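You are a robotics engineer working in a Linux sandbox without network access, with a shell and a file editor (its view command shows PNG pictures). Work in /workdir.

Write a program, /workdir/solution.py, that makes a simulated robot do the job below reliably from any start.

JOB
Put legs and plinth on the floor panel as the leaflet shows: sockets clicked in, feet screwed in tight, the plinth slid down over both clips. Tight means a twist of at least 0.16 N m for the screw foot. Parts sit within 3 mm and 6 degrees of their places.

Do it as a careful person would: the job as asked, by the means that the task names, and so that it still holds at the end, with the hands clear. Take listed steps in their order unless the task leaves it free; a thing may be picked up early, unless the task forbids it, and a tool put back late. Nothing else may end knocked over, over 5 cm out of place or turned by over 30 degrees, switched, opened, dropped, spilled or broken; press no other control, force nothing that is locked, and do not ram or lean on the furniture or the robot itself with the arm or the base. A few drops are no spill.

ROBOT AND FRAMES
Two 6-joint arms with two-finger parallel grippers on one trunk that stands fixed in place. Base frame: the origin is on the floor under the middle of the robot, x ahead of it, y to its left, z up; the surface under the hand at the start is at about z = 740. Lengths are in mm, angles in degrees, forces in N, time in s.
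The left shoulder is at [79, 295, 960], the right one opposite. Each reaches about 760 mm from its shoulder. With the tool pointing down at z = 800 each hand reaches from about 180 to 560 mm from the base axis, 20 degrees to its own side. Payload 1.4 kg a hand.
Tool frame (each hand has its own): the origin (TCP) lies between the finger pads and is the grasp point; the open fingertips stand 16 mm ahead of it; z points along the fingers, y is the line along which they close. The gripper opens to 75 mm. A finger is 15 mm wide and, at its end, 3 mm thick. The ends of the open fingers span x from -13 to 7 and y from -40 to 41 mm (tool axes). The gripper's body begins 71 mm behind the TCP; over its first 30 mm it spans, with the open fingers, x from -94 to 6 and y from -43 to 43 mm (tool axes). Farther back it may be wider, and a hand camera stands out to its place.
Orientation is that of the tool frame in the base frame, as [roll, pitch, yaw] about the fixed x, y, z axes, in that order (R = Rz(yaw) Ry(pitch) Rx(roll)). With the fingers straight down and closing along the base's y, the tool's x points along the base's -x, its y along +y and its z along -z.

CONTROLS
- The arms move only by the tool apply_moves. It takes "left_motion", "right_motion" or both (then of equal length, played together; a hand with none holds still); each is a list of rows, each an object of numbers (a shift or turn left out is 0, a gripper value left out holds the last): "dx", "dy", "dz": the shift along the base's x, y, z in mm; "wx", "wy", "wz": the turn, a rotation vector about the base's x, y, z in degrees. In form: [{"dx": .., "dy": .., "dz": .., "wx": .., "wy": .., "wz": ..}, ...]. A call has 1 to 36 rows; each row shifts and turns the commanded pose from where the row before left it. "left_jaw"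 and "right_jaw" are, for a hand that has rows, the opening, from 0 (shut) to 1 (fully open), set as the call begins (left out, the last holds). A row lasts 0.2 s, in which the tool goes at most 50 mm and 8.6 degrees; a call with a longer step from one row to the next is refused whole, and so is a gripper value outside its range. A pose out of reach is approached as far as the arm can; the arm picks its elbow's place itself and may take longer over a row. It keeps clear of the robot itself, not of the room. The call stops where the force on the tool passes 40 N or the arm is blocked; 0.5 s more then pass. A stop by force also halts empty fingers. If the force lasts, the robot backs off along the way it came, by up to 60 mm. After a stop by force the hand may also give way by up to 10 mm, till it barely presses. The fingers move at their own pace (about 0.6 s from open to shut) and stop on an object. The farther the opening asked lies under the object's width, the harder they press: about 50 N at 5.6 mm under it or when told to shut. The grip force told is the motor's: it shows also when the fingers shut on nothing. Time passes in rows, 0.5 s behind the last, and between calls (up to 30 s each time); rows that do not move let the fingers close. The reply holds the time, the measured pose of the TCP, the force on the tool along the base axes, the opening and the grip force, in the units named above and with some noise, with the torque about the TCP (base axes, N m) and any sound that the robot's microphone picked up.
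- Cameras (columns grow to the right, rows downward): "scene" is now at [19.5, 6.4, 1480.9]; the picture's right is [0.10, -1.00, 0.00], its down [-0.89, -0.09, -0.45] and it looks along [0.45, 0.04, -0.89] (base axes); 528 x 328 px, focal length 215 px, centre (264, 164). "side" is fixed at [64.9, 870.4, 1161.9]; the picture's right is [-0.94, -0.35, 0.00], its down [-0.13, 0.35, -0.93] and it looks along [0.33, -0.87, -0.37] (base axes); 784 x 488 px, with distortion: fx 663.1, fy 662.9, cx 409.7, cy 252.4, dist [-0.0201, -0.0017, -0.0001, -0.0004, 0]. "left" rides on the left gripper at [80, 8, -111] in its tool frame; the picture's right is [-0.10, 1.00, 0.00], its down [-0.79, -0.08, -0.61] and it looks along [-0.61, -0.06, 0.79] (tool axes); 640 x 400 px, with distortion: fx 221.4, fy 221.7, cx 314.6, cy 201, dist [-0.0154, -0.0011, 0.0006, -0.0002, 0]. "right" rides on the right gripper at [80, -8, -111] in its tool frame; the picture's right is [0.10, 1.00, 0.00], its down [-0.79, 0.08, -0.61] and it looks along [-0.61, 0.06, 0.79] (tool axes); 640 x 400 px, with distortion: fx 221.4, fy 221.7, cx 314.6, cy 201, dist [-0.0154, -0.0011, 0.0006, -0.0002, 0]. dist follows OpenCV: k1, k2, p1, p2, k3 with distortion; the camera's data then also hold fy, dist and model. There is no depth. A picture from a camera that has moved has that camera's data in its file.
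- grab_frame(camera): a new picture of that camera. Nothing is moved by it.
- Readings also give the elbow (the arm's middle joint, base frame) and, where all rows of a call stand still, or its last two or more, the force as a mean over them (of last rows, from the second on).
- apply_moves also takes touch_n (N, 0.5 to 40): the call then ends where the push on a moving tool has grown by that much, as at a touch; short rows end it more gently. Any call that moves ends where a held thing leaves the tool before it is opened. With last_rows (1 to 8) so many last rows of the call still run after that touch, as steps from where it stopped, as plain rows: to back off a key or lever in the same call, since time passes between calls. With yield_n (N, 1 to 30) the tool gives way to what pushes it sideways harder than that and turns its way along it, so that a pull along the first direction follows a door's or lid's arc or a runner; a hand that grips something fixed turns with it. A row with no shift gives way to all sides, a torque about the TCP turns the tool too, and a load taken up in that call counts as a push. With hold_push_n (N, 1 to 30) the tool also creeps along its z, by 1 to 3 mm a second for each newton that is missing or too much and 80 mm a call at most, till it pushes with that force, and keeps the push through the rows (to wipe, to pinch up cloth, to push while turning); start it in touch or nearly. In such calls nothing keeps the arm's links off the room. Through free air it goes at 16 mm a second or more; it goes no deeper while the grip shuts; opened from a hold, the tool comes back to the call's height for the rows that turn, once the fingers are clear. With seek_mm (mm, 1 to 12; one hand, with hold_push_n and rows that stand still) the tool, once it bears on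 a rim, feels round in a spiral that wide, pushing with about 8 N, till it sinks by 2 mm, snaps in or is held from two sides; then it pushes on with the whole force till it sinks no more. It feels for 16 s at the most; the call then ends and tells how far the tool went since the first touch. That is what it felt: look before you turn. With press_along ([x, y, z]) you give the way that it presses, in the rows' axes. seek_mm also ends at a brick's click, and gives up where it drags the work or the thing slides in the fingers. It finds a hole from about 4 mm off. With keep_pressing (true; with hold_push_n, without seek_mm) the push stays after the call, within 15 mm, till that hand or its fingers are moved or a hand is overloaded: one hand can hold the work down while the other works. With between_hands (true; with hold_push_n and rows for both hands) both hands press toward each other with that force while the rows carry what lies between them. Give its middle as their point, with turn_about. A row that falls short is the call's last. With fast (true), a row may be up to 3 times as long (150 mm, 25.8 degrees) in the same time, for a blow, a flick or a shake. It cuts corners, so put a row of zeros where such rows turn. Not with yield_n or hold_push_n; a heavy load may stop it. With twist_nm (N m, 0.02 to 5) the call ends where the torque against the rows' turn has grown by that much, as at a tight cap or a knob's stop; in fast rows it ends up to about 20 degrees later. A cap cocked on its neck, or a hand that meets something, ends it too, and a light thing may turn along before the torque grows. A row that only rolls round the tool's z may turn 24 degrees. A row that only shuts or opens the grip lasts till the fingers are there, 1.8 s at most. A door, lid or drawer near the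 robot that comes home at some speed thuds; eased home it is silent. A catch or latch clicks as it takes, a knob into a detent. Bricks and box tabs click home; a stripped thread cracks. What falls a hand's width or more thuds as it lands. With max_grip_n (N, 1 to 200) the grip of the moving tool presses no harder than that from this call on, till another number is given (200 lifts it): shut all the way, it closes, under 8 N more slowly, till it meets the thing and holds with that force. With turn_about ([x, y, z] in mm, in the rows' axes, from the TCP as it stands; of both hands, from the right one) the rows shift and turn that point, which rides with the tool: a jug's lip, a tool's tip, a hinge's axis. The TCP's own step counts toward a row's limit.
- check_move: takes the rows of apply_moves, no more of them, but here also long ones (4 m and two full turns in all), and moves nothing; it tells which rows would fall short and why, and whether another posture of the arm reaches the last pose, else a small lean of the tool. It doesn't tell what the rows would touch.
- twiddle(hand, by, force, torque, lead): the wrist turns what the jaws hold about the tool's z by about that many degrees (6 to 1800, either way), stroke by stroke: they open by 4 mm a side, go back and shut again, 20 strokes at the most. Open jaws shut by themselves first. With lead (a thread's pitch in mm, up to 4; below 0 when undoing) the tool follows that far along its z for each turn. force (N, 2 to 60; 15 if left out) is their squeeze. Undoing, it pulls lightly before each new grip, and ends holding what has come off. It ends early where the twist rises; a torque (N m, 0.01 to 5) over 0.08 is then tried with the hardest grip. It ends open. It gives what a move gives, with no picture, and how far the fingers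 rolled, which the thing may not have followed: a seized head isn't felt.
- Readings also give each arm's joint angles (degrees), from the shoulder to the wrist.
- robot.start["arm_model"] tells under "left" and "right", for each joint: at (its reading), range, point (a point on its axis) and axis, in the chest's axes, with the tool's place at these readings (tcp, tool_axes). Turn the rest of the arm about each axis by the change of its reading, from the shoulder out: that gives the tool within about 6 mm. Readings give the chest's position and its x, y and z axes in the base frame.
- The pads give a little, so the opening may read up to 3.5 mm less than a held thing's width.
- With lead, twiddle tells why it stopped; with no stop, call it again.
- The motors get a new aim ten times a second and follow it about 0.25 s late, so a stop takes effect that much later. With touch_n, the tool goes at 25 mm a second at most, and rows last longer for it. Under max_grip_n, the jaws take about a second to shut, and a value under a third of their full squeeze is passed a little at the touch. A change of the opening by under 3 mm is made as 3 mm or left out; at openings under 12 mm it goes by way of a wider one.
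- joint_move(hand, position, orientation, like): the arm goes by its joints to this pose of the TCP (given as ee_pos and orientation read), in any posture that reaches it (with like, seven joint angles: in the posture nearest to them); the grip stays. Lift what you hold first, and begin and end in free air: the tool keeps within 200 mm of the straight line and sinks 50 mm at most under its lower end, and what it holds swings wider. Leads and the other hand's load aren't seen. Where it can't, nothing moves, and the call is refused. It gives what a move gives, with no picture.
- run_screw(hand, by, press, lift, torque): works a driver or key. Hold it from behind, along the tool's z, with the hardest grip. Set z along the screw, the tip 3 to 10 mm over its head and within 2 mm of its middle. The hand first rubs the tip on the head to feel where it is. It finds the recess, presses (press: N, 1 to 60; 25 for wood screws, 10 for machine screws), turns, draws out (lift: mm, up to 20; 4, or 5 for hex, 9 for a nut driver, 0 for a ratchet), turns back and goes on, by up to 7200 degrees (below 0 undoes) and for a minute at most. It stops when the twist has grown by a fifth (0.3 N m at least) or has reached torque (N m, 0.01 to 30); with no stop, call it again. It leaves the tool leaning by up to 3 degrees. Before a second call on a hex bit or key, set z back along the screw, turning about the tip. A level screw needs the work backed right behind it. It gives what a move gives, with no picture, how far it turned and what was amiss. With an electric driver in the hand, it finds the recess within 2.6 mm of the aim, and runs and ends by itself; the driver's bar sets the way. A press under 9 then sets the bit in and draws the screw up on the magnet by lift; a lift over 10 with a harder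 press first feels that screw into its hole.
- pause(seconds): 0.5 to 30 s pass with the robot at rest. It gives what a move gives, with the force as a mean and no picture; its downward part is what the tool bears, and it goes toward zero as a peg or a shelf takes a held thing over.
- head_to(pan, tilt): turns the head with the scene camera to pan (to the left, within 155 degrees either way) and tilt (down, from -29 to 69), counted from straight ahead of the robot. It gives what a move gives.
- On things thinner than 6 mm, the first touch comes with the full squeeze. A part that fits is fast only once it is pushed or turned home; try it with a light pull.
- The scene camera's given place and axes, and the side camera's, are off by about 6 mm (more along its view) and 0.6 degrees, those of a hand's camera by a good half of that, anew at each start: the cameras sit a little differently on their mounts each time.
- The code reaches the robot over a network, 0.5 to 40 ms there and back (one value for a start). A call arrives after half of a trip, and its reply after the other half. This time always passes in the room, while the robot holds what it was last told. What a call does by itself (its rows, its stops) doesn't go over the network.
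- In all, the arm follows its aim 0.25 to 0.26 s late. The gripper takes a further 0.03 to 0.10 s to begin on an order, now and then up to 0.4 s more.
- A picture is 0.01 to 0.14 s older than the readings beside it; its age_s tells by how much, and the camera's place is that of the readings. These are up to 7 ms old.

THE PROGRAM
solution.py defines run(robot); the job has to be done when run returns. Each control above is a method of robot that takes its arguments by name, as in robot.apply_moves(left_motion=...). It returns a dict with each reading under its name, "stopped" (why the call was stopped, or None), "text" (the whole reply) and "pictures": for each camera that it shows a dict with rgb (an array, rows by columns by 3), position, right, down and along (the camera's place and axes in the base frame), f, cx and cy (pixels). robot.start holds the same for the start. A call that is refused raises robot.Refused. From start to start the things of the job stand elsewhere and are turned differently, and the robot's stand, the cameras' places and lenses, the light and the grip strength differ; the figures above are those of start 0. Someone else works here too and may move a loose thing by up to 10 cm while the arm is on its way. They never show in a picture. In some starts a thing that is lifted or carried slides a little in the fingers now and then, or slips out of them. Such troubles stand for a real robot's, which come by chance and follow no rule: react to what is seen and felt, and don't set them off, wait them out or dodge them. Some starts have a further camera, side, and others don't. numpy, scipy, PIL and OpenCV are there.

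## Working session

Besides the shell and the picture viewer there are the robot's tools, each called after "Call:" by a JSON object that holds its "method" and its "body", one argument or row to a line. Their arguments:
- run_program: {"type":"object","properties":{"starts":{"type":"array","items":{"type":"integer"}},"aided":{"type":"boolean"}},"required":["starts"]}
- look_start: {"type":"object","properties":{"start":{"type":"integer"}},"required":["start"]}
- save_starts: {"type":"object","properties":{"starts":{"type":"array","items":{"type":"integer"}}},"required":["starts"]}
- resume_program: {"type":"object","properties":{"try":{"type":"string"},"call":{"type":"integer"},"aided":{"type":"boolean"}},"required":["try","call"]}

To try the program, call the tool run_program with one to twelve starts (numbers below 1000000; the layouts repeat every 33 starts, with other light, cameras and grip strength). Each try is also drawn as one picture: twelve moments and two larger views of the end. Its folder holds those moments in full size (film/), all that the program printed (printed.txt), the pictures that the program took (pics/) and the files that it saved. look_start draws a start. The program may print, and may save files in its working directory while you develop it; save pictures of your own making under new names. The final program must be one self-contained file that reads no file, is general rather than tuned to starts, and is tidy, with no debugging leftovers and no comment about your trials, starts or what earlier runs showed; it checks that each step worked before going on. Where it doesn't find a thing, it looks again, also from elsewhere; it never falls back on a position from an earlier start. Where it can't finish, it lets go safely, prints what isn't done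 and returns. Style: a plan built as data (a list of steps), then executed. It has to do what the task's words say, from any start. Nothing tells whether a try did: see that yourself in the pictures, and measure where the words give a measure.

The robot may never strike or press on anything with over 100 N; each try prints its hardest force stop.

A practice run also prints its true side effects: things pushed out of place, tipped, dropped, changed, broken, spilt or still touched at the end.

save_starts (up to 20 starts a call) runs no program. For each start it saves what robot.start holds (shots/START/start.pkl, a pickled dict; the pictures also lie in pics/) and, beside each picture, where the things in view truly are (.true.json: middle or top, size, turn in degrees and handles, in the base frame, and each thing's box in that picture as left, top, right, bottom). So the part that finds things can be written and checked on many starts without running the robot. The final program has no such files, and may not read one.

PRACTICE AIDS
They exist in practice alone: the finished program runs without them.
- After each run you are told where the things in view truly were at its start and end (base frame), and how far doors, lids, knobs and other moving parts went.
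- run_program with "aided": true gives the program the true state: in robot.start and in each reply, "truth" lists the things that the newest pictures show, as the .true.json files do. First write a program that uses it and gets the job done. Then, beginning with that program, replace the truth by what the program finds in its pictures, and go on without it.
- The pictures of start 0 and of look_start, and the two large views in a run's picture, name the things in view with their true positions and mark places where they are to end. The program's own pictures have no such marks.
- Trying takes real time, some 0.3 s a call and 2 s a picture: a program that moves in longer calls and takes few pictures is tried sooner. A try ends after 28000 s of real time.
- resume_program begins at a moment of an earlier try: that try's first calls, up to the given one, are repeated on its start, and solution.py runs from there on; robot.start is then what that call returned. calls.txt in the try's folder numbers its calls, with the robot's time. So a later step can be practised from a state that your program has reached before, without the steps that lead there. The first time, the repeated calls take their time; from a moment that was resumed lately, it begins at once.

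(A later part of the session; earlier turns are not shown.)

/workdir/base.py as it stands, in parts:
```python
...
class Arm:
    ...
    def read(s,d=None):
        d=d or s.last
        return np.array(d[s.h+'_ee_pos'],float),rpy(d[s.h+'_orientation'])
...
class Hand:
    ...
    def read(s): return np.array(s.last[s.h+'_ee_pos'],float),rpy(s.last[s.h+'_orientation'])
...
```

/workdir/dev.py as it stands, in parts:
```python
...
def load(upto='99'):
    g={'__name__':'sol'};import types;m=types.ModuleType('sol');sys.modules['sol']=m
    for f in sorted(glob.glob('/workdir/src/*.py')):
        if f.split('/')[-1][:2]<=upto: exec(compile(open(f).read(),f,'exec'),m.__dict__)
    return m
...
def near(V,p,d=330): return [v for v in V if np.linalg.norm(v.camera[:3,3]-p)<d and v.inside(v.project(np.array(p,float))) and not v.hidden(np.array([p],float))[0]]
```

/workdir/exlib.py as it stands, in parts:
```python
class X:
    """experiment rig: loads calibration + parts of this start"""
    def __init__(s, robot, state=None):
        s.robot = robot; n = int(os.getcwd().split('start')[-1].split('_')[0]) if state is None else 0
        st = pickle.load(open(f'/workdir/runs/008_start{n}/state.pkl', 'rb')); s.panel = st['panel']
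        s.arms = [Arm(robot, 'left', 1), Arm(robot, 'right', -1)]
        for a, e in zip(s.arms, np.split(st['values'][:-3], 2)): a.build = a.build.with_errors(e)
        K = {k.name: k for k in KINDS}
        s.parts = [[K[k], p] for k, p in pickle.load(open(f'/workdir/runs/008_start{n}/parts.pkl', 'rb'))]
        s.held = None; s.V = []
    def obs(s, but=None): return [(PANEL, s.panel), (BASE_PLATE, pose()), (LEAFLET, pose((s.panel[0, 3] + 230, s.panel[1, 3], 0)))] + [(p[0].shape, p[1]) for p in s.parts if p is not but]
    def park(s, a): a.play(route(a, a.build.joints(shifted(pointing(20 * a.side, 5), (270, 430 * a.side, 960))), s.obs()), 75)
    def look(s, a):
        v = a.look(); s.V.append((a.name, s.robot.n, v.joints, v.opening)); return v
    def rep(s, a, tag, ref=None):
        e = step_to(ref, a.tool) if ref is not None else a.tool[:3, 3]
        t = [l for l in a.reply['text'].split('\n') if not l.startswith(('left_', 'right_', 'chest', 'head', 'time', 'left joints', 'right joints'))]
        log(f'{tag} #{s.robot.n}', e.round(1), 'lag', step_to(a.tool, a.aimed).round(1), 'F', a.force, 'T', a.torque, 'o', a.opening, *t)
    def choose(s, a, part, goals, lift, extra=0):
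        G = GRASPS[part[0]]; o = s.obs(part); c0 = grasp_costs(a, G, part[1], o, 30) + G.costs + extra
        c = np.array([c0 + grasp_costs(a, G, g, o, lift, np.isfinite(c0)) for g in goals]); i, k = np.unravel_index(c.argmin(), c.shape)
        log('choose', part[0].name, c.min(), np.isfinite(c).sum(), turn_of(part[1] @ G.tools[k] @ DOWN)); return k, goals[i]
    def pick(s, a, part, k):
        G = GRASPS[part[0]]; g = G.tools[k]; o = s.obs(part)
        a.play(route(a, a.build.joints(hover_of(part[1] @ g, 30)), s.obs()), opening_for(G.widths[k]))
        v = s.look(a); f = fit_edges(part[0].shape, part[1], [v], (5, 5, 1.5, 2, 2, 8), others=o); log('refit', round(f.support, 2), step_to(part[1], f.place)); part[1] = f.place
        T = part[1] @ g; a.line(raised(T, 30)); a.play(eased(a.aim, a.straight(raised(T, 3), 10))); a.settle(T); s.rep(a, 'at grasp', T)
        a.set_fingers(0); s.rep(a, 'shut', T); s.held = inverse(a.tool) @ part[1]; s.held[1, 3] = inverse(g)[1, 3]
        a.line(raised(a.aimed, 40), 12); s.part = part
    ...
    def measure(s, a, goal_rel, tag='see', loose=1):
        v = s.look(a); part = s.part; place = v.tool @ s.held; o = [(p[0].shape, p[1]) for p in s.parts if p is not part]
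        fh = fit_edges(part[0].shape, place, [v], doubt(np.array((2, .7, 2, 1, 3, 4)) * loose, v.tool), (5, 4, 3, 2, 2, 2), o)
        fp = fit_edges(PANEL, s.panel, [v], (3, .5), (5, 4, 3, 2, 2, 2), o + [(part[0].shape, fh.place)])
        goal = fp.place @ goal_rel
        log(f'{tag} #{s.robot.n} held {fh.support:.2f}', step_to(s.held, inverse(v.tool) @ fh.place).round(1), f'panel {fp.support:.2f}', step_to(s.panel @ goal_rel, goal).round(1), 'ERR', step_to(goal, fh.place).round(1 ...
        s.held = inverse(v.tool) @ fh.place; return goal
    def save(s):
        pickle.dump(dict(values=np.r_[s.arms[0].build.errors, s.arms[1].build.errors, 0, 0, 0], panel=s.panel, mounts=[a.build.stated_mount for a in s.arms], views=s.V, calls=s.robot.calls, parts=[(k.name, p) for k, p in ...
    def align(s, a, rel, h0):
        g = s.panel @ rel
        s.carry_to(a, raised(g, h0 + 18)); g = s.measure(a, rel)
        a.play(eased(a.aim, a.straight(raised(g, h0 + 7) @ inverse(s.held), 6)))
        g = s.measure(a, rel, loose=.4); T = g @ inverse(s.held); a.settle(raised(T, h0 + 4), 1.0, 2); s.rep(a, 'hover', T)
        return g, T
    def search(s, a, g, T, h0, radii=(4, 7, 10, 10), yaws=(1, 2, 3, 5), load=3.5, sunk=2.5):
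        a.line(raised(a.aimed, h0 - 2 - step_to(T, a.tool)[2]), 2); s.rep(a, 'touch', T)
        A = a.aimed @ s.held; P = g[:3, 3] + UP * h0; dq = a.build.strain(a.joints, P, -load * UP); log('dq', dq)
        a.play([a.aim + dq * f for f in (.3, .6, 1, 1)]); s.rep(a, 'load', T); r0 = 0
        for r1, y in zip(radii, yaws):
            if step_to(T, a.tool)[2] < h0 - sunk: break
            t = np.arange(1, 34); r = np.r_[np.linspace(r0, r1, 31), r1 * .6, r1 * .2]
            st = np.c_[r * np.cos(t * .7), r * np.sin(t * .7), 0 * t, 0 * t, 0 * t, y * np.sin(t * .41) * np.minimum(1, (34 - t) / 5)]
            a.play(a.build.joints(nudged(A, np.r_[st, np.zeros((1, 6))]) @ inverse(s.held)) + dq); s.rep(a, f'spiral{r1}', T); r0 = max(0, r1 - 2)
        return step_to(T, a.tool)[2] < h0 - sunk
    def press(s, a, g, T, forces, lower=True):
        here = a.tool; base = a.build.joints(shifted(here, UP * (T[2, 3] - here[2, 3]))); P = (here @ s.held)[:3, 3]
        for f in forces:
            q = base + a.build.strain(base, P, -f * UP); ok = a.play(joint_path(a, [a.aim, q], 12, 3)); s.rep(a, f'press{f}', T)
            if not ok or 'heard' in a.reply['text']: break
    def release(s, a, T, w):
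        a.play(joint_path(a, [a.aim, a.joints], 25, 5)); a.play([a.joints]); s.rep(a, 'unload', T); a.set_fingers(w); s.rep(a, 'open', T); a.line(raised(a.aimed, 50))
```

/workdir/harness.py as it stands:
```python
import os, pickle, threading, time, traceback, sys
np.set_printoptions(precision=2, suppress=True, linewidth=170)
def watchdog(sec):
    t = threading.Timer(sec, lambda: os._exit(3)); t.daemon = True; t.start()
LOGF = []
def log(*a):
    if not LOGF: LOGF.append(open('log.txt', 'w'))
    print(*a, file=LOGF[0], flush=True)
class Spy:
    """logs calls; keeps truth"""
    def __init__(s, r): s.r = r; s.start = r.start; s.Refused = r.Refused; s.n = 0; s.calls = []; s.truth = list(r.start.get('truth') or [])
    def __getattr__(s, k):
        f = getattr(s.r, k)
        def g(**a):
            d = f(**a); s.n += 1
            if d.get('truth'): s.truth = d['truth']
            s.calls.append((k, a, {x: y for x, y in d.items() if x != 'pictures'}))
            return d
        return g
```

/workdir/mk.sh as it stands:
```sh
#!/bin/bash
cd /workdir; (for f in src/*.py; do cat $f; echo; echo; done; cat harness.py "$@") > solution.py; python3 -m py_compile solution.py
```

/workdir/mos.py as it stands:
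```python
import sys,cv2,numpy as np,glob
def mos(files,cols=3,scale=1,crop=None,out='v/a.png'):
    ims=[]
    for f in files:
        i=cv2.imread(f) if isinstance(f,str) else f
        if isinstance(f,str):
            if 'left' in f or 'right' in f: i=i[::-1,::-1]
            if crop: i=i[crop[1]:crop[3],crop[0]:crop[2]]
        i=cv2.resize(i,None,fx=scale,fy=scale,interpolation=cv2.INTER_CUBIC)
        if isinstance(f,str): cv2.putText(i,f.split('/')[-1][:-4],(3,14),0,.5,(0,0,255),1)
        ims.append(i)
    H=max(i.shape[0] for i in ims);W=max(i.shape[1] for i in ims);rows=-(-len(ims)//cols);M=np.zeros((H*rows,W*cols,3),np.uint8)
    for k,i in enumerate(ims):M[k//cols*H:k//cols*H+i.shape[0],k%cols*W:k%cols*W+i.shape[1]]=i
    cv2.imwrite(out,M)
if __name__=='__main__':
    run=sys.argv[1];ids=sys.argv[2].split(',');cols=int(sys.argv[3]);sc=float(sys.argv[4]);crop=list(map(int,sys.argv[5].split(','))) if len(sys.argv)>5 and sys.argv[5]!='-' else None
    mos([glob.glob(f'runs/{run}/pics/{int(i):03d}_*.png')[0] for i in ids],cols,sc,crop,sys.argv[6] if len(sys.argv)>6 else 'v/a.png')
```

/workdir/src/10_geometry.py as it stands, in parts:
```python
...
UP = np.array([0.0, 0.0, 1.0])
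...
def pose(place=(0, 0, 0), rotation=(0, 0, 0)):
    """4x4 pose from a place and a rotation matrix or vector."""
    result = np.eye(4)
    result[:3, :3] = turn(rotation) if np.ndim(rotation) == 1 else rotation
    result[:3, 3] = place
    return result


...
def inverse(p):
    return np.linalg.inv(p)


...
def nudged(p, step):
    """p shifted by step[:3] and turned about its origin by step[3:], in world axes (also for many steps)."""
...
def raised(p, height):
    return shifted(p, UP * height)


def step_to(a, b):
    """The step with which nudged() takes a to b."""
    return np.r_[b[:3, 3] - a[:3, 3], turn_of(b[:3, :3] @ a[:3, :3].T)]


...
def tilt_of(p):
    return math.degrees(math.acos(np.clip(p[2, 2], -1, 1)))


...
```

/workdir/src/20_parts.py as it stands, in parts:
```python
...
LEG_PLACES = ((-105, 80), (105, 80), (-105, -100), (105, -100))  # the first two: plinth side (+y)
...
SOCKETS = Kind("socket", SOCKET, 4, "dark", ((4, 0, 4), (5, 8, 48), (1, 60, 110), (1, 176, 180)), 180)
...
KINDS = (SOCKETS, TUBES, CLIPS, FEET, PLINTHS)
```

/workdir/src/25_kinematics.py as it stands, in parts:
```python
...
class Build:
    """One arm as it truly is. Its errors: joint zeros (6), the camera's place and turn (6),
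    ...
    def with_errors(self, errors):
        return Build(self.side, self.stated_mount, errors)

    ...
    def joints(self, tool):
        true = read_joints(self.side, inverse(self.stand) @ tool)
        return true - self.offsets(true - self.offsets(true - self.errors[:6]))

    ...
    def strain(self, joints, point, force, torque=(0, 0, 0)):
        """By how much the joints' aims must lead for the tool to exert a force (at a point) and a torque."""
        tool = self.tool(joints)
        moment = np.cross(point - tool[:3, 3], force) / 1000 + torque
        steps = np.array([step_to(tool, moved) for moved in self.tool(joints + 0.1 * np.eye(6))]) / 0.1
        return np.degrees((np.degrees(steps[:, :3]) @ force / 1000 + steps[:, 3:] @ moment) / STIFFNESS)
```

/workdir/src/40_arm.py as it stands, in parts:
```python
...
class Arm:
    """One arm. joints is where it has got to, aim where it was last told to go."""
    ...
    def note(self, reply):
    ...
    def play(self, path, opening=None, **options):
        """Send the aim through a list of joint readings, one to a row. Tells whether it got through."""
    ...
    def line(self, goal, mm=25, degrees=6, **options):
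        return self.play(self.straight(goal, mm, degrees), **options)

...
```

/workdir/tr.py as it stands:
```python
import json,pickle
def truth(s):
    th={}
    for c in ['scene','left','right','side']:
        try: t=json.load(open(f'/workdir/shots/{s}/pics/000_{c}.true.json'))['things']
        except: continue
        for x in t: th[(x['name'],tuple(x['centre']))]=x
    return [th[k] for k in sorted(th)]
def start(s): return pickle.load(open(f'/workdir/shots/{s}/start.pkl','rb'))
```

View /workdir/v/a.png

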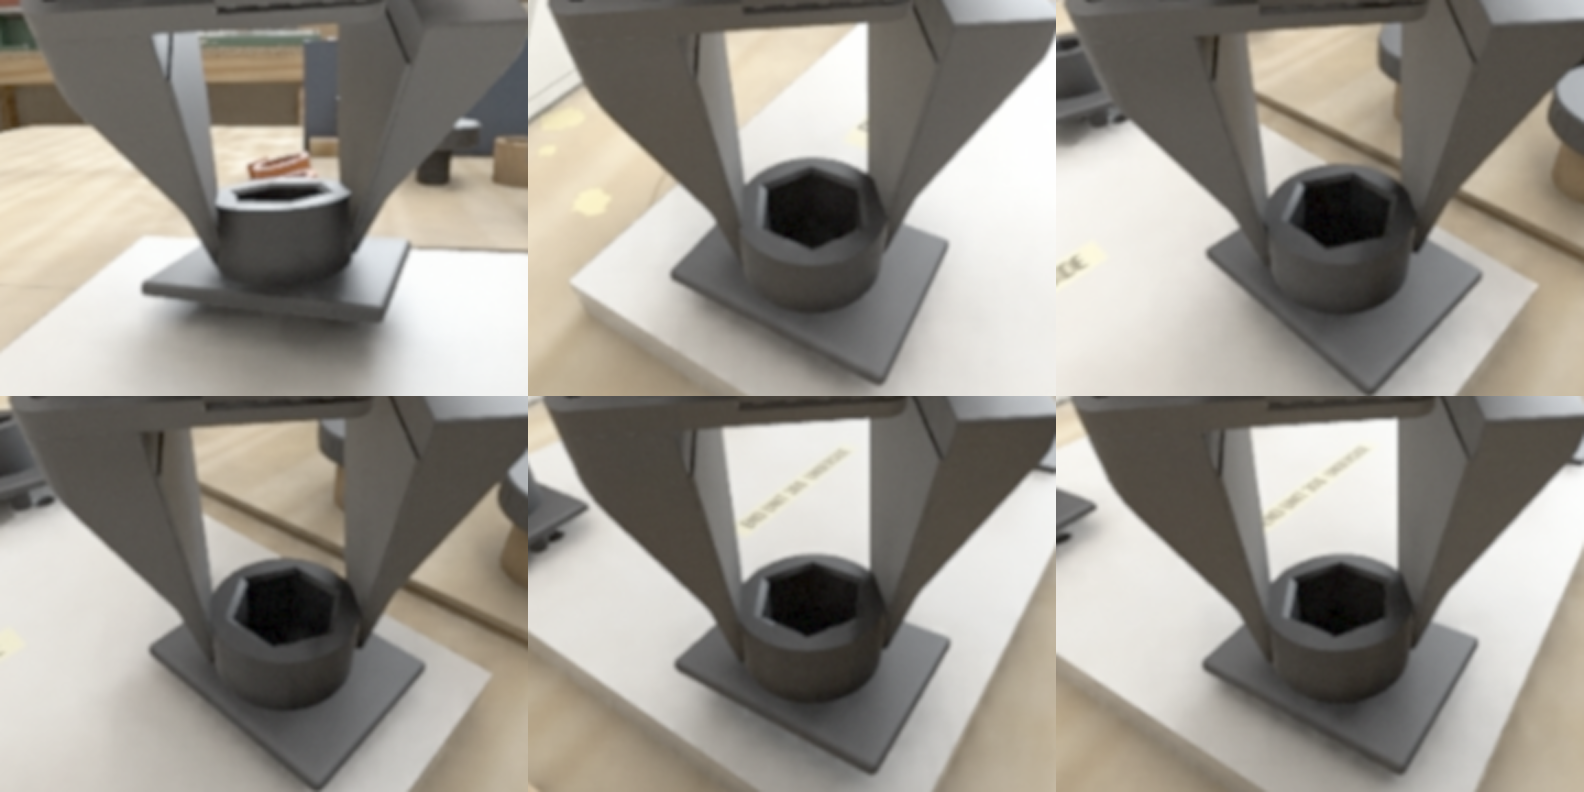

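```bash
cd /workdir; head -30 runs/010_start0/calls.txt | cut -c1-200; wc -l runs/010_start0/calls.txt; ls runs/010_start0; python3 - <<'EOF'
from dev import *
st=pickle.load(open('runs/010_start0/state.pkl','rb'))
print(len(st['calls']))
for i,c in enumerate(st['calls'][:14]): print(i+1,c[0],{k:(len(v) if isinstance(v,list) else v) for k,v in c[1].items()},c[2].get('time'))
print(st['calls'][76][2]); print(st['calls'][3][2])
EOF
```

```text
1 4.0 s apply_moves
2 9.1 s apply_moves
3 9.1 s grab_frame
4 10.1 s apply_moves
5 12.1 s apply_moves
6 12.8 s apply_moves
7 14.3 s apply_moves
8 15.7 s apply_moves
9 21.9 s apply_moves
10 22.0 s grab_frame
11 24.0 s apply_moves
12 24.0 s grab_frame
13 24.9 s apply_moves
14 25.6 s apply_moves
15 26.8 s apply_moves
16 28.1 s apply_moves
17 35.5 s apply_moves
18 42.9 s apply_moves
19 50.7 s apply_moves
20 50.8 s grab_frame
21 52.2 s apply_moves
22 53.5 s apply_moves
23 55.4 s apply_moves
24 56.1 s apply_moves
25 56.9 s apply_moves
26 57.8 s apply_moves
27 58.8 s apply_moves
28 58.8 s grab_frame
29 64.9 s apply_moves
30 64.9 s grab_frame
110 runs/010_start0/calls.txt
calls.txt
film
film.png
log.txt
pics
printed.txt
solution.py
state.pkl
110
1 apply_moves {'right_motion': 17, 'right_jaw': 1.0} 4.0
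2 apply_moves {'left_motion': 20, 'left_jaw': 0.8266666666666667} 9.1
3 grab_frame {'camera': 'left'} None
4 apply_moves {'left_motion': 2} 10.1
5 apply_moves {'left_motion': 7} 12.1
6 apply_moves {'left_motion': 1} 12.8
7 apply_moves {'left_motion': 1, 'left_jaw': 0.0} 14.3
8 apply_moves {'left_motion': 4} 15.7
9 apply_moves {'left_motion': 28} 21.9
10 grab_frame {'camera': 'left'} None
11 apply_moves {'left_motion': 7} 24.0
12 grab_frame {'camera': 'left'} None
13 apply_moves {'left_motion': 1} 24.9
14 apply_moves {'left_motion': 1} 25.6
{'stopped': None, 'text': "time: 165.5\nleft_ee_pos: [320.3, -92.0, 781.8]\nleft_orientation: [179.2, 5.7, 131.9]\nleft_force: [-0.4, 2.5, 18.8]\nleft_torque: [-0.32, -0.03, -0.18]\nleft_opening: 40.7\nleft_gripper_force: 48.2\nleft_joint angles: [56.2, 59.6, 0.0, 60.0, 54.9, 91.6, 8.1]\nleft_elbow: [197.9, 94.1, 1094.0]\nright_ee_pos: [262.9, -433.1, 957.9]\nright_orientation: [-179.4, 2.6, 161.4]\nright_force: [-0.1, 0.0, 0.0]\nright_torque: [0.0, -0.01, 0.03]\nright_opening: 75.1\nright_gripper_force: 0.1\nright_joint angles: [-31.0, 0.7, 0.0, 108.5, 68.1, 90.1, -12.4]\nright_elbow: [80.1, -312.0, 1224.0]\nleft joints allow a turn about the tool's z of: [130.0, -110.0]\nchest position: [-0.3, -0.0, 959.9]\nchest axes: [[1.0, 0.0, 0.0002], [0.0, 1.0, -0.0001], [-0.0002, 0.0001, 1.0]]\nhead pan, tilt: [5.5, 63.0]\nheard: snap\nstops so far: 1", 'time': 165.5, 'left_ee_pos': [320.3, -92.0, 781.8], 'left_orientation': [179.2, 5.7, 131.9], 'left_force': [-0.4, 2.5, 18.8], 'left_torque': [-0.32, -0.03, -0.18], 'left_opening': 40.7, 'left_gripper_force': 48.2, 'left_joint angles': [56.2, 59.6, 0.0, 60.0, 54.9, 91.6, 8.1], 'left_elbow': [197.9, 94.1, 1094.0], 'right_ee_pos': [262.9, -433.1, 957.9], 'right_orientation': [-179.4, 2.6, 161.4],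 'right_force': [-0.1, 0.0, 0.0], 'right_torque': [0.0, -0.01, 0.03], 'right_opening': 75.1, 'right_gripper_force': 0.1, 'right_joint angles': [-31.0, 0.7, 0.0, 108.5, 68.1, 90.1, -12.4], 'right_elbow': [80.1, -312.0, 1224.0], "left joints allow a turn about the tool's z of": [130.0, -110.0], 'chest position': [-0.3, -0.0, 959.9], 'chest axes': [[1.0, 0.0, 0.0002], [0.0, 1.0, -0.0001], [-0.0002, 0.0001, 1.0]], 'head pan, tilt': [5.5, 63.0], 'heard': 'snap', 'stops so far': 1, 'truth': [{'name': 'floor panel', 'centre': [419.0, -4.0, 749.0], 'size': [298.0, 300.0, 18.0], 'yaw': -93.0, 'tilt': 0, 'foot_top_z': [740.0, 758.0]}, {'name': 'leg tube', 'centre': [217.0, 418.0, 794.0], 'size': [33.0, 33.0, 90.0], 'yaw': -140.0, 'tilt': 0, 'foot_top_z': [749.0, 839.0]}, {'name': 'plinth clip', 'centre': [512.0, -229.0, 756.0], 'size': [42.0, 58.0, 14.0], 'yaw': 141.0, 'tilt': 21, 'foot_top_z': [737.0, 774.0]}, {'name': 'leg tube', 'centre': [324.0, 222.0, 795.0], 'size': [33.0, 33.0, 90.0], 'yaw': -90.0, 'tilt': 0, 'foot_top_z': [750.0, 840.0]}, {'name': 'plinth clip', 'centre': [523.0, -325.0, 753.0], 'size': [42.0, 58.0, 14.0], 'yaw': 41.0, 'tilt': 14, 'foot_top_z': [738.0, 768.0]}, {'name': 'leg tube', 'centre': [396.0, 222.0, 795.0], 'size': [33.0, 33.0, 90.0], 'yaw': -90.0, 'tilt': 0, 'foot_top_z': [750.0, 840.0]}, {'name': 'leg tube', 'centre': [553.0, 254.0, 785.0], 'size': [33.0, 33.0, 90.0], 'yaw': 9.0, 'tilt': 0, 'foot_top_z': [740.0, 830.0]}, {'name': 'short plinth', 'centre': [360.0, -403.0, 799.0], 'size': [298.0, 25.0, 100.0], 'yaw': 0.0, 'tilt': 0, 'foot_top_z': [749.0, 849.0]}, {'name': 'leg socket', 'centre': [346.0, 405.0, 767.0], 'size': [54.0, 70.0, 36.0], 'yaw': -156.0, 'tilt': 23, 'foot_top_z': [740.0, 794.0]}, {'name': 'leg socket', 'centre': [314.0, -105.0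, 766.0], 'size': [54.0, 70.0, 36.0], 'yaw': -92.0, 'tilt': 0, 'foot_top_z': [748.0, 784.0]}, {'name': 'leg socket', 'centre': [496.0, -109.0, 773.0], 'size': [54.0, 70.0, 36.0], 'yaw': -104.0, 'tilt': 8, 'foot_top_z': [749.0, 796.0]}, {'name': 'leg socket', 'centre': [500.0, 107.0, 776.0], 'size': [54.0, 70.0, 36.0], 'yaw': -91.0, 'tilt': 0, 'foot_top_z': [758.0, 794.0]}, {'name': 'screw foot', 'centre': [268.0, -223.0, 771.0], 'size': [54.0, 54.0, 42.0], 'yaw': -90.0, 'tilt': 0, 'foot_top_z': [750.0, 792.0]}, {'name': 'screw foot', 'centre': [313.0, -313.0, 770.0], 'size': [54.0, 54.0, 42.0], 'yaw': -83.0, 'tilt': 2, 'foot_top_z': [748.0, 792.0]}, {'name': 'screw foot', 'centre': [355.0, -223.0, 771.0], 'size': [54.0, 54.0, 42.0], 'yaw': -90.0, 'tilt': 0, 'foot_top_z': [750.0, 792.0]}, {'name': 'screw foot', 'centre': [414.0, -304.0, 770.0], 'size': [54.0, 54.0, 42.0], 'yaw': -173.0, 'tilt': 0, 'foot_top_z': [749.0, 791.0]}]}
{'stopped': None, 'text': "time: 10.1\nleft_ee_pos: [296.7, 309.5, 811.7]\nleft_orientation: [-177.3, 41.6, 99.7]\nleft_force: [-0.8, 0.7, 0.1]\nleft_torque: [-0.01, 0.0, -0.05]\nleft_opening: 61.9\nleft_gripper_force: 0.0\nleft_joint angles: [-20.6, 14.4, 0.0, 134.4, 44.2, 50.0, -106.7]\nleft_elbow: [140.2, 330.0, 1216.0]\nright_ee_pos: [263.3, -433.2, 958.0]\nright_orientation: [-179.4, 2.6, 161.4]\nright_force: [0.7, -0.1, 0.7]\nright_torque: [0.04, -0.02, 0.01]\nright_opening: 75.1\nright_gripper_force: 0.1\nright_joint angles: [-31.0, 0.8, 0.0, 108.4, 68.2, 90.1, -12.4]\nright_elbow: [80.1, -312.0, 1224.0]\nleft joints allow a turn about the tool's z of: [10.0, -240.0]\nchest position: [-0.1, -0.1, 959.9]\nchest axes: [[1.0, 0.0, 0.0], [0.0, 1.0, 0.0], [0.0, 0.0, 1.0]]\nhead pan, tilt: [5.5, 63.0]", 'time': 10.1, 'left_ee_pos': [296.7, 309.5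, 811.7], 'left_orientation': [-177.3, 41.6, 99.7], 'left_force': [-0.8, 0.7, 0.1], 'left_torque': [-0.01, 0.0, -0.05], 'left_opening': 61.9, 'left_gripper_force': 0.0, 'left_joint angles': [-20.6, 14.4, 0.0, 134.4, 44.2, 50.0, -106.7], 'left_elbow': [140.2, 330.0, 1216.0], 'right_ee_pos': [263.3, -433.2, 958.0], 'right_orientation': [-179.4, 2.6, 161.4], 'right_force': [0.7, -0.1, 0.7], 'right_torque': [0.04, -0.02, 0.01], 'right_opening': 75.1, 'right_gripper_force': 0.1, 'right_joint angles': [-31.0, 0.8, 0.0, 108.4, 68.2, 90.1, -12.4], 'right_elbow': [80.1, -312.0, 1224.0], "left joints allow a turn about the tool's z of": [10.0, -240.0], 'chest position': [-0.1, -0.1, 959.9], 'chest axes': [[1.0, 0.0, 0.0], [0.0, 1.0, 0.0], [0.0, 0.0, 1.0]], 'head pan, tilt': [5.5, 63.0], 'truth': [{'name': 'floor panel', 'centre': [418.0, -4.0, 749.0], 'size': [298.0, 300.0, 18.0], 'yaw': -92.0, 'tilt': 0, 'foot_top_z': [740.0, 758.0]}, {'name': 'leg tube', 'centre': [217.0, 418.0, 794.0], 'size': [33.0, 33.0, 90.0], 'yaw': -140.0, 'tilt': 0, 'foot_top_z': [749.0, 839.0]}, {'name': 'plinth clip', 'centre': [512.0, -229.0, 756.0], 'size': [42.0, 58.0, 14.0], 'yaw': 141.0, 'tilt': 21, 'foot_top_z': [737.0, 774.0]}, {'name': 'leg tube', 'centre': [324.0, 222.0, 795.0], 'size': [33.0, 33.0, 90.0], 'yaw': -90.0, 'tilt': 0, 'foot_top_z': [750.0, 840.0]}, {'name': 'plinth clip', 'centre': [523.0, -325.0, 753.0], 'size': [42.0, 58.0, 14.0], 'yaw': 41.0, 'tilt': 14, 'foot_top_z': [738.0, 768.0]}, {'name': 'leg tube', 'centre': [396.0, 222.0, 795.0], 'size': [33.0, 33.0, 90.0], 'yaw': -90.0, 'tilt': 0, 'foot_top_z': [750.0, 840.0]}, {'name': 'leg tube', 'centre': [553.0, 254.0, 785.0], 'size': [33.0, 33.0, 90.0], 'yaw': 9.0, 'tilt': 0, 'foot_top_z': [740.0, 830.0]}, {'name': 'short plinth',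 'centre': [360.0, -403.0, 799.0], 'size': [298.0, 25.0, 100.0], 'yaw': 0.0, 'tilt': 0, 'foot_top_z': [749.0, 849.0]}, {'name': 'leg socket', 'centre': [346.0, 405.0, 767.0], 'size': [54.0, 70.0, 36.0], 'yaw': -156.0, 'tilt': 23, 'foot_top_z': [740.0, 794.0]}, {'name': 'leg socket', 'centre': [482.0, 408.0, 767.0], 'size': [54.0, 70.0, 36.0], 'yaw': -50.0, 'tilt': 3, 'foot_top_z': [748.0, 787.0]}, {'name': 'leg socket', 'centre': [295.0, 308.0, 768.0], 'size': [54.0, 70.0, 36.0], 'yaw': -90.0, 'tilt': 0, 'foot_top_z': [750.0, 786.0]}, {'name': 'leg socket', 'centre': [404.0, 303.0, 768.0], 'size': [54.0, 70.0, 36.0], 'yaw': 12.0, 'tilt': 0, 'foot_top_z': [750.0, 786.0]}, {'name': 'screw foot', 'centre': [268.0, -223.0, 771.0], 'size': [54.0, 54.0, 42.0], 'yaw': -90.0, 'tilt': 0, 'foot_top_z': [750.0, 792.0]}, {'name': 'screw foot', 'centre': [313.0, -313.0, 770.0], 'size': [54.0, 54.0, 42.0], 'yaw': -83.0, 'tilt': 2, 'foot_top_z': [748.0, 792.0]}, {'name': 'screw foot', 'centre': [355.0, -223.0, 771.0], 'size': [54.0, 54.0, 42.0], 'yaw': -90.0, 'tilt': 0, 'foot_top_z': [750.0, 792.0]}, {'name': 'screw foot', 'centre': [414.0, -304.0, 770.0], 'size': [54.0, 54.0, 42.0], 'yaw': -173.0, 'tilt': 0, 'foot_top_z': [749.0, 791.0]}]}
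```

```bash
cd /workdir; python3 - <<'EOF'
from tr import *
for s in range(33):
    T=truth(s); g=lambda n:[t for t in T if n in t['name']]
    f=lambda t:f"({t['centre'][0]:.0f},{t['centre'][1]:.0f}"+(f" t{t['tilt']}" if t['tilt']>30 else '')+')'
    p=g('panel')[0]; q=g('short')
    print(s,f(p),int(p['yaw']),'PL',*[f(t)+str(int(t['yaw'])) for t in q],'T',*[f(t) for t in g('tube') if t['tilt']>10 or abs(t['centre'][1])>430 or t['centre'][0]>560],'S',*[f(t) for t in g('socket') if t['tilt']>30 or t['centre'][0]>560 or t['centre'][1]<200],'C',*[f(t) for t in g('clip') if t['tilt']>30 or t['centre'][0]>570],'F',*[f(t) for t in g('foot') if t['tilt']>10 or t['centre'][0]>560], len(T))
EOF
```

```text
0 (418,-4) -92 PL (360,-403)0 T S C F 16
1 (426,-7) -88 PL (410,-403)0 T (574,282) S C (613,-227) F 16
2 (410,0) -90 PL (410,-403)0 T (645,217 t90) S (580,353) C (627,-207) F 16
3 (440,52) -93 PL (460,-353)0 T (443,451) (645,242) S (615,404) C (619,-244) F 16
4 (410,0) -90 PL (438,-500 t90)2 T (653,170 t90) S C F 16
5 (460,0) -90 PL (460,-403)0 T (636,213) S (570,297) (575,392) C (612,-316) (621,-221) F 16
6 (503,3) -91 PL (503,-413)0 T (700,208) S (575,308) (679,386) C (722,-230) F 16
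7 (410,50) -90 PL (432,-459 t90)-6 T (580,315) S C (627,-138) F 16
8 (344,105) -90 PL (438,-328)-12 T S C F 16
9 (510,50) -90 PL (510,-353)0 T (394,438) (536,184 t90) (674,309) S (575,358) (606,458) C (670,-266) (760,-170) F (585,-244) 16
10 (538,44) -178 PL (510,-353)0 T (564,320) (708,263) S (672,455) (684,348) C (619,-243) (723,-172) F 16
11 (437,43) -92 PL (537,-466 t90)-170 T (632,274) S (569,457) (605,364) C (585,-177) F 16
12 (378,0) -88 PL (386,-376)1 T (594,282 t90) S C F 16
13 (424,51) -6 PL (410,-353)0 T (386,471) (647,295 t90) S (569,388) C (577,-252) F 16
14 (360,50) -90 PL (358,-378)0 T (301,182 t89) (593,292 t90) S C F 16
15 (450,-9) -92 PL (482,-440)157 T (255,514 t90) (583,202) S C F 16
16 (395,0) -86 PL (369,-496 t90)1 T S (603,324) C F 16
17 (460,50) -90 PL (460,-353)0 T (329,185 t89) (678,216 t90) S (616,465) C (711,-190) F 16
18 (427,45) -90 PL (410,-353)0 T (290,482) (385,179 t89) (586,271) S C (574,-194) F 16
19 (523,-10) -91 PL (460,-403)0 T (490,146 t61) (594,213) S (410,447 t33) (579,318) (587,411) C (577,-308) (599,-202) F 16
20 (436,47) -88 PL (545,-464 t90)179 T (314,481) (707,292 t90) S (604,473) C (708,-212) F 16
21 (334,45) -90 PL (380,-463 t93)-15 T S C F 16
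22 (384,-18) -90 PL (410,-403)0 T (600,259) S C (585,-265) F 16
23 (427,48) -7 PL (458,-381)156 T (321,431) (605,279) S (424,489 t45) (583,456) (616,355) C (671,-181) F 16
24 (360,50) -90 PL (360,-353)0 T (579,284 t90) S (258,490 t45) C (619,-171) F 16
25 (360,50) -90 PL (361,-358)1 T (230,488) (605,366 t90) S (310,496 t45) C F 16
26 (380,89) -92 PL (360,-303)0 T (216,511) (368,431) S C F 16
27 (443,-53) -92 PL (460,-453)0 T (607,203) S (629,297) C (589,-347) F 16
28 (410,0) -90 PL (365,-405)165 T (572,201) S C (598,-242) F 16
29 (400,43) -93 PL (360,-353)0 T (402,184 t89) S C F 16
30 (460,50) -90 PL (459,-380)149 T (449,180 t89) (705,287 t90) S (581,474) (598,384) C (626,-153) F 16
31 (431,43) 3 PL (410,-353)0 T S (578,459) C F 16
32 (360,50) -90 PL (353,-375)2 T S C (575,-206) F 16
```

```bash
cd /workdir; cat t13.py; ./mk.sh e1.py
```

```text
from dev import *
from tr import truth
NM={'socket':'leg socket','tube':'leg tube','clip':'plinth clip','foot':'screw foot','plinth':'short plinth'}
for run in sys.argv[1:]:
    s=int(run.split('start')[1])%33;arms,st,V=load_run(run);V=V[:28];t=time.time()
    for a in arms:a.white=panel_white([v for v in V if v.arm is a],st['panel'])
    F=find_parts({k:k.count for k in KINDS},V,st['panel'],[(PANEL,st['panel'])]);T=truth(s)
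    tp=[x for x in T if x['name']=='floor panel'][0];M=st['panel']@inverse(pose([*tp['centre'][:2],758],[0,0,tp['yaw']]));out=[]
    for x in T:
        if x is tp:continue
        c=[(np.linalg.norm(carry(f.place,k.middle)-carry(M,x['centre'])),k,f,m) for k,f,m in F if NM[k.name]==x['name']];e,k,f,m=min(c,key=lambda c:c[0]) if c else (99,)*4
        out.append(f"{k.name[:2]} {e:.0f}mm {tilt_of(f.place):.0f}/{x['tilt']} {f.support:.2f}+{m-f.support:.2f}" if e<20 else f"MISS {x['name']} {x['centre']} {x['tilt']}")
    print(run,len(F),round(time.time()-t),'|'.join(out));pickle.dump([(k.name,f.place) for k,f,m in F],open(f'runs/{run}/parts.pkl','wb'))
```

Call:
{"method": "run_program", "body": {
  "starts": [32],
  "aided": true
}}

```text
start 32: the program ran to its end; ended at 130 s after 62 calls; force stops 0; side effects: none; picture: runs/012_start32/film.png
truly, at the start (base frame, mm): floor panel middle [360.0, 50.0, 749.0], turned -90.0 degrees; leg tube middle [215.0, 382.0, 794.0], turned 129.0 degrees; plinth clip middle [575.0, -206.0, 747.0], turned 137.0 degrees; leg tube middle [370.0, 242.0, 794.0], turned -81.0 degrees; plinth clip middle [457.0, -293.0, 756.0], turned 8.0 degrees; leg tube middle [376.0, 305.0, 794.0], turned 161.0 degrees; leg tube middle [553.0, 320.0, 785.0], turned -108.0 degrees; short plinth middle [353.0, -375.0, 799.0], turned 2.0 degrees; leg socket middle [340.0, 509.0, 758.0], turned -88.0 degrees; leg socket middle [503.0, 474.0, 763.0], turned -126.0 degrees; leg socket middle [356.0, 394.0, 767.0], turned -159.0 degrees; leg socket middle [447.0, 364.0, 768.0], turned -13.0 degrees; screw foot middle [256.0, -197.0, 771.0], turned -88.0 degrees; screw foot middle [258.0, -284.0, 771.0], turned -88.0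 degrees; screw foot middle [343.0, -195.0, 771.0], turned -88.0 degrees; screw foot middle [345.0, -282.0, 771.0], turned -88.0 degrees
truly, at the end (base frame, mm): floor panel middle [360.0, 50.0, 749.0], turned -90.0 degrees; leg tube middle [215.0, 382.0, 794.0], turned 129.0 degrees; plinth clip middle [575.0, -206.0, 747.0], turned 137.0 degrees; leg tube middle [370.0, 242.0, 794.0], turned -81.0 degrees; plinth clip middle [457.0, -293.0, 756.0], turned 8.0 degrees; leg tube middle [376.0, 305.0, 794.0], turned 161.0 degrees; leg tube middle [553.0, 320.0, 785.0], turned -108.0 degrees; short plinth middle [353.0, -375.0, 799.0], turned 2.0 degrees; leg socket middle [340.0, 509.0, 758.0], turned -88.0 degrees; leg socket middle [503.0, 474.0, 763.0], turned -126.0 degrees; leg socket middle [356.0, 394.0, 767.0], turned -159.0 degrees; leg socket middle [447.0, 364.0, 768.0], turned -13.0 degrees; screw foot middle [256.0, -197.0, 771.0], turned -88.0 degrees; screw foot middle [258.0, -284.0, 771.0], turned -88.0 degrees; screw foot middle [343.0, -195.0, 771.0], turned -88.0 degrees; screw foot middle [345.0, -282.0, 771.0], turned -88.0 degrees
panel [378.8   48.18 758.  ] -0.054929900403041465
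[0.91, 0.71, 0.73, 0.85, 0.81, 0.88, 0.85, 0.84, 0.76, 0.8, 0.65, 0.76, 0.92, 0.91, 0.88, 0.83] [368.83  49.17 758.  ] -89.95889543347867 rms 0.7007296869206422 t 88 130.4
```

```bash
cd /workdir; python3 t13.py 012_start32; python3 - <<'EOF'
import re
s=open('exlib.py').read()
s=s.replace("""st = pickle.load(open(f'/workdir/runs/008_start{n}/state.pkl', 'rb')); s.panel = st['panel']
        s.arms = [Arm(robot, 'left', 1), Arm(robot, 'right', -1)]
        for a, e in zip(s.arms, np.split(st['values'][:-3], 2)): a.build = a.build.with_errors(e)
        K = {k.name: k for k in KINDS}
        s.parts = [[K[k], p] for k, p in pickle.load(open(f'/workdir/runs/008_start{n}/parts.pkl', 'rb'))]
        s.held = None; s.V = []""","""import glob; d = glob.glob(f'/workdir/runs/*_start{n}/parts.pkl')[0][:-10] if state is None else None
        st = pickle.load(open(f'{d}/state.pkl' if d else f'/workdir/runs/{state}', 'rb')); s.panel = st['panel']
        s.arms = []
        for k, (nm, sd) in enumerate((('left', 1), ('right', -1))):
            a = Arm.__new__(Arm); a.robot, a.name, a.side = robot, nm, sd; s.arms.append(a)
            a.build = Build(sd, st['mounts'][k], np.split(st['values'][:-3], 2)[k]); a.note(robot.start); a.aim = st['aims'][k] if state else a.joints
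        K = {k.name: k for k in KINDS}
        s.parts = [[K[k], p] for k, p in (st['parts'] if state else pickle.load(open(f'{d}/parts.pkl', 'rb')))]
        s.held = st.get('held'); s.V = []; robot.n = st.get('n', 0); s.part = s.parts[st['part']] if st.get('part') is not None else None""")
s=s.replace("""    def save(s):
        pickle.dump(dict(""","""    def save(s, name='state'):
        log('SAVE', name, s.robot.n)
        pickle.dump(dict(n=s.robot.n, held=s.held, part=([i for i, p in enumerate(s.parts) if p is s.part] + [None])[0], aims=[a.aim for a in s.arms], """).replace("open('state.pkl', 'wb'))","open(name + '.pkl', 'wb'))")
i=s.index("    def search(");j=s.index("    def press(")
s=s[:i]+'''    def search(s, a, g, T, h0, plan=((7, 0), (10, 0), (10, 3), (10, -3), (13, 0), (13, 5), (13, -5)), load=2.5, sunk=2.5):
        a.line(raised(a.aimed, h0 - 2 - step_to(T, a.tool)[2]), 2); s.rep(a, 'touch', T)
        A = a.aimed @ s.held; P = g[:3, 3] + UP * h0; dq = a.build.strain(a.joints, P, -load * UP)
        a.play([a.aim + dq * f for f in (.3, .6, 1, 1)]); s.rep(a, 'load', T); ph = 0
        for r, y in plan:
            if step_to(T, a.tool)[2] < h0 - sunk: break
            t = np.arange(1, 37); env = r * np.minimum(1, (36 - t) / 6) * np.sin(t * np.pi / 4); ang = ph + t * np.pi / 32; ph += .4
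            st = np.c_[env * np.cos(ang), env * np.sin(ang), 0 * t, 0 * t, 0 * t, y * np.minimum(1, t / 3)]
            a.play(a.build.joints(nudged(A, st) @ inverse(s.held)) + dq); s.rep(a, f'star{r},{y}', T)
        return step_to(T, a.tool)[2] < h0 - sunk
'''+s[j:]
s=s.replace("and not l.startswith","and not l.startswith").replace("'right joints'))]","'right joints', 'stops so'))]")
s+='''    def truth(s, name, near):
        c = [t for t in s.robot.truth if name in t['name']]; p = [t for t in s.robot.truth if 'panel' in t['name']]
        if c:
            t = min(c, key=lambda t: np.linalg.norm(np.array(t['centre']) - near[:3, 3])); log('   TRUE', t['centre'], t['yaw'], t['tilt'], t['foot_top_z'], p and (p[0]['centre'], p[0]['yaw']))
'''
open('exlib.py','w').write(s)
EOF
cat > e5.py <<'EOF'
def run(robot):
    watchdog(2500); robot = Spy(robot); x = X(robot); a = x.arms[0]
    try:
        x.park(x.arms[1])
        socks = [p for p in x.parts if p[0] is SOCKETS]
        for leg, part in zip((1, 0, 3, 2), sorted(socks, key=lambda p: tilt_of(p[1]))):
            rels = [pose((*LEG_PLACES[leg], 0), (0, 0, y)) for y in (0, 180)]
            k, g = x.choose(a, part, [x.panel @ r for r in rels], 20); rel = inverse(x.panel) @ g
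            x.pick(a, part, k); g, T = x.align(a, rel, 10)
            ok = x.search(a, g, T, 10); x.measure(a, rel, loose=.4)
            if ok: x.press(a, g, T, (8, 14, 20, 25, 30, 34, 38))
            x.measure(a, rel, loose=.4)
            x.release(a, T, 60); part[1] = x.panel @ rel; x.look(a); x.truth('socket', part[1]); x.save(f's{leg}')
    except Exception: log(traceback.format_exc())
    x.save()
EOF
./mk.sh exlib.py e5.py
```

```text
012_start32 15 47 so 2mm 25/23 0.47+0.57|so 1mm 0/0 0.52+0.51|so 1mm 1/0 0.53+0.45|so 1mm 22/22 0.52+0.61|tu 1mm 1/0 0.51+0.76|tu 1mm 1/0 0.50+0.51|tu 1mm 0/0 0.49+0.47|tu 1mm 1/0 0.53+0.58|cl 3mm 1/0 0.61+0.47|cl 4mm 1/0 0.54+0.47|fo 1mm 3/0 0.57+0.62|fo 2mm 3/0 0.58+0.59|fo 3mm 4/0 0.57+0.66|fo 3mm 5/0 0.59+0.60|pl 2mm 0/0 0.55+0.20
```

Call:
{"method": "run_program", "body": {
  "starts": [32],
  "aided": true
}}

```text
start 32: the program ran to its end; ended at 263 s after 122 calls; force stops 0; side effects: none; picture: runs/013_start32/film.png
truly, at the start (base frame, mm): floor panel middle [360.0, 50.0, 749.0], turned -90.0 degrees; leg tube middle [215.0, 382.0, 794.0], turned 129.0 degrees; plinth clip middle [575.0, -206.0, 747.0], turned 137.0 degrees; leg tube middle [370.0, 242.0, 794.0], turned -81.0 degrees; plinth clip middle [457.0, -293.0, 756.0], turned 8.0 degrees; leg tube middle [376.0, 305.0, 794.0], turned 161.0 degrees; leg tube middle [553.0, 320.0, 785.0], turned -108.0 degrees; short plinth middle [353.0, -375.0, 799.0], turned 2.0 degrees; leg socket middle [340.0, 509.0, 758.0], turned -88.0 degrees; leg socket middle [503.0, 474.0, 763.0], turned -126.0 degrees; leg socket middle [356.0, 394.0, 767.0], turned -159.0 degrees; leg socket middle [447.0, 364.0, 768.0], turned -13.0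 degrees; screw foot middle [256.0, -197.0, 771.0], turned -88.0 degrees; screw foot middle [258.0, -284.0, 771.0], turned -88.0 degrees; screw foot middle [343.0, -195.0, 771.0], turned -88.0 degrees; screw foot middle [345.0, -282.0, 771.0], turned -88.0 degrees
truly, at the end (base frame, mm): floor panel middle [357.0, 52.0, 749.0], turned -92.0 degrees; leg tube middle [215.0, 382.0, 794.0], turned 129.0 degrees; plinth clip middle [575.0, -206.0, 747.0], turned 137.0 degrees; leg tube middle [370.0, 243.0, 794.0], turned -81.0 degrees; plinth clip middle [457.0, -293.0, 756.0], turned 8.0 degrees; leg tube middle [376.0, 306.0, 794.0], turned 162.0 degrees; leg tube middle [553.0, 320.0, 785.0], turned -108.0 degrees; short plinth middle [353.0, -375.0, 799.0], turned 2.0 degrees; leg socket middle [260.0, 161.0, 766.0], turned 88.0 degrees; leg socket middle [260.0, -46.0, 776.0], turned 95.0 degrees; leg socket middle [431.0, -51.0, 774.0], turned 94.0 degrees; leg socket middle [443.0, 158.0, 773.0], turned -103.0 degrees; screw foot middle [256.0, -197.0, 771.0], turned -88.0 degrees; screw foot middle [258.0, -284.0, 771.0], turned -88.0 degrees; screw foot middle [343.0, -195.0, 771.0], turned -88.0 degrees; screw foot middle [345.0, -282.0, 771.0], turned -88.0 degrees
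```

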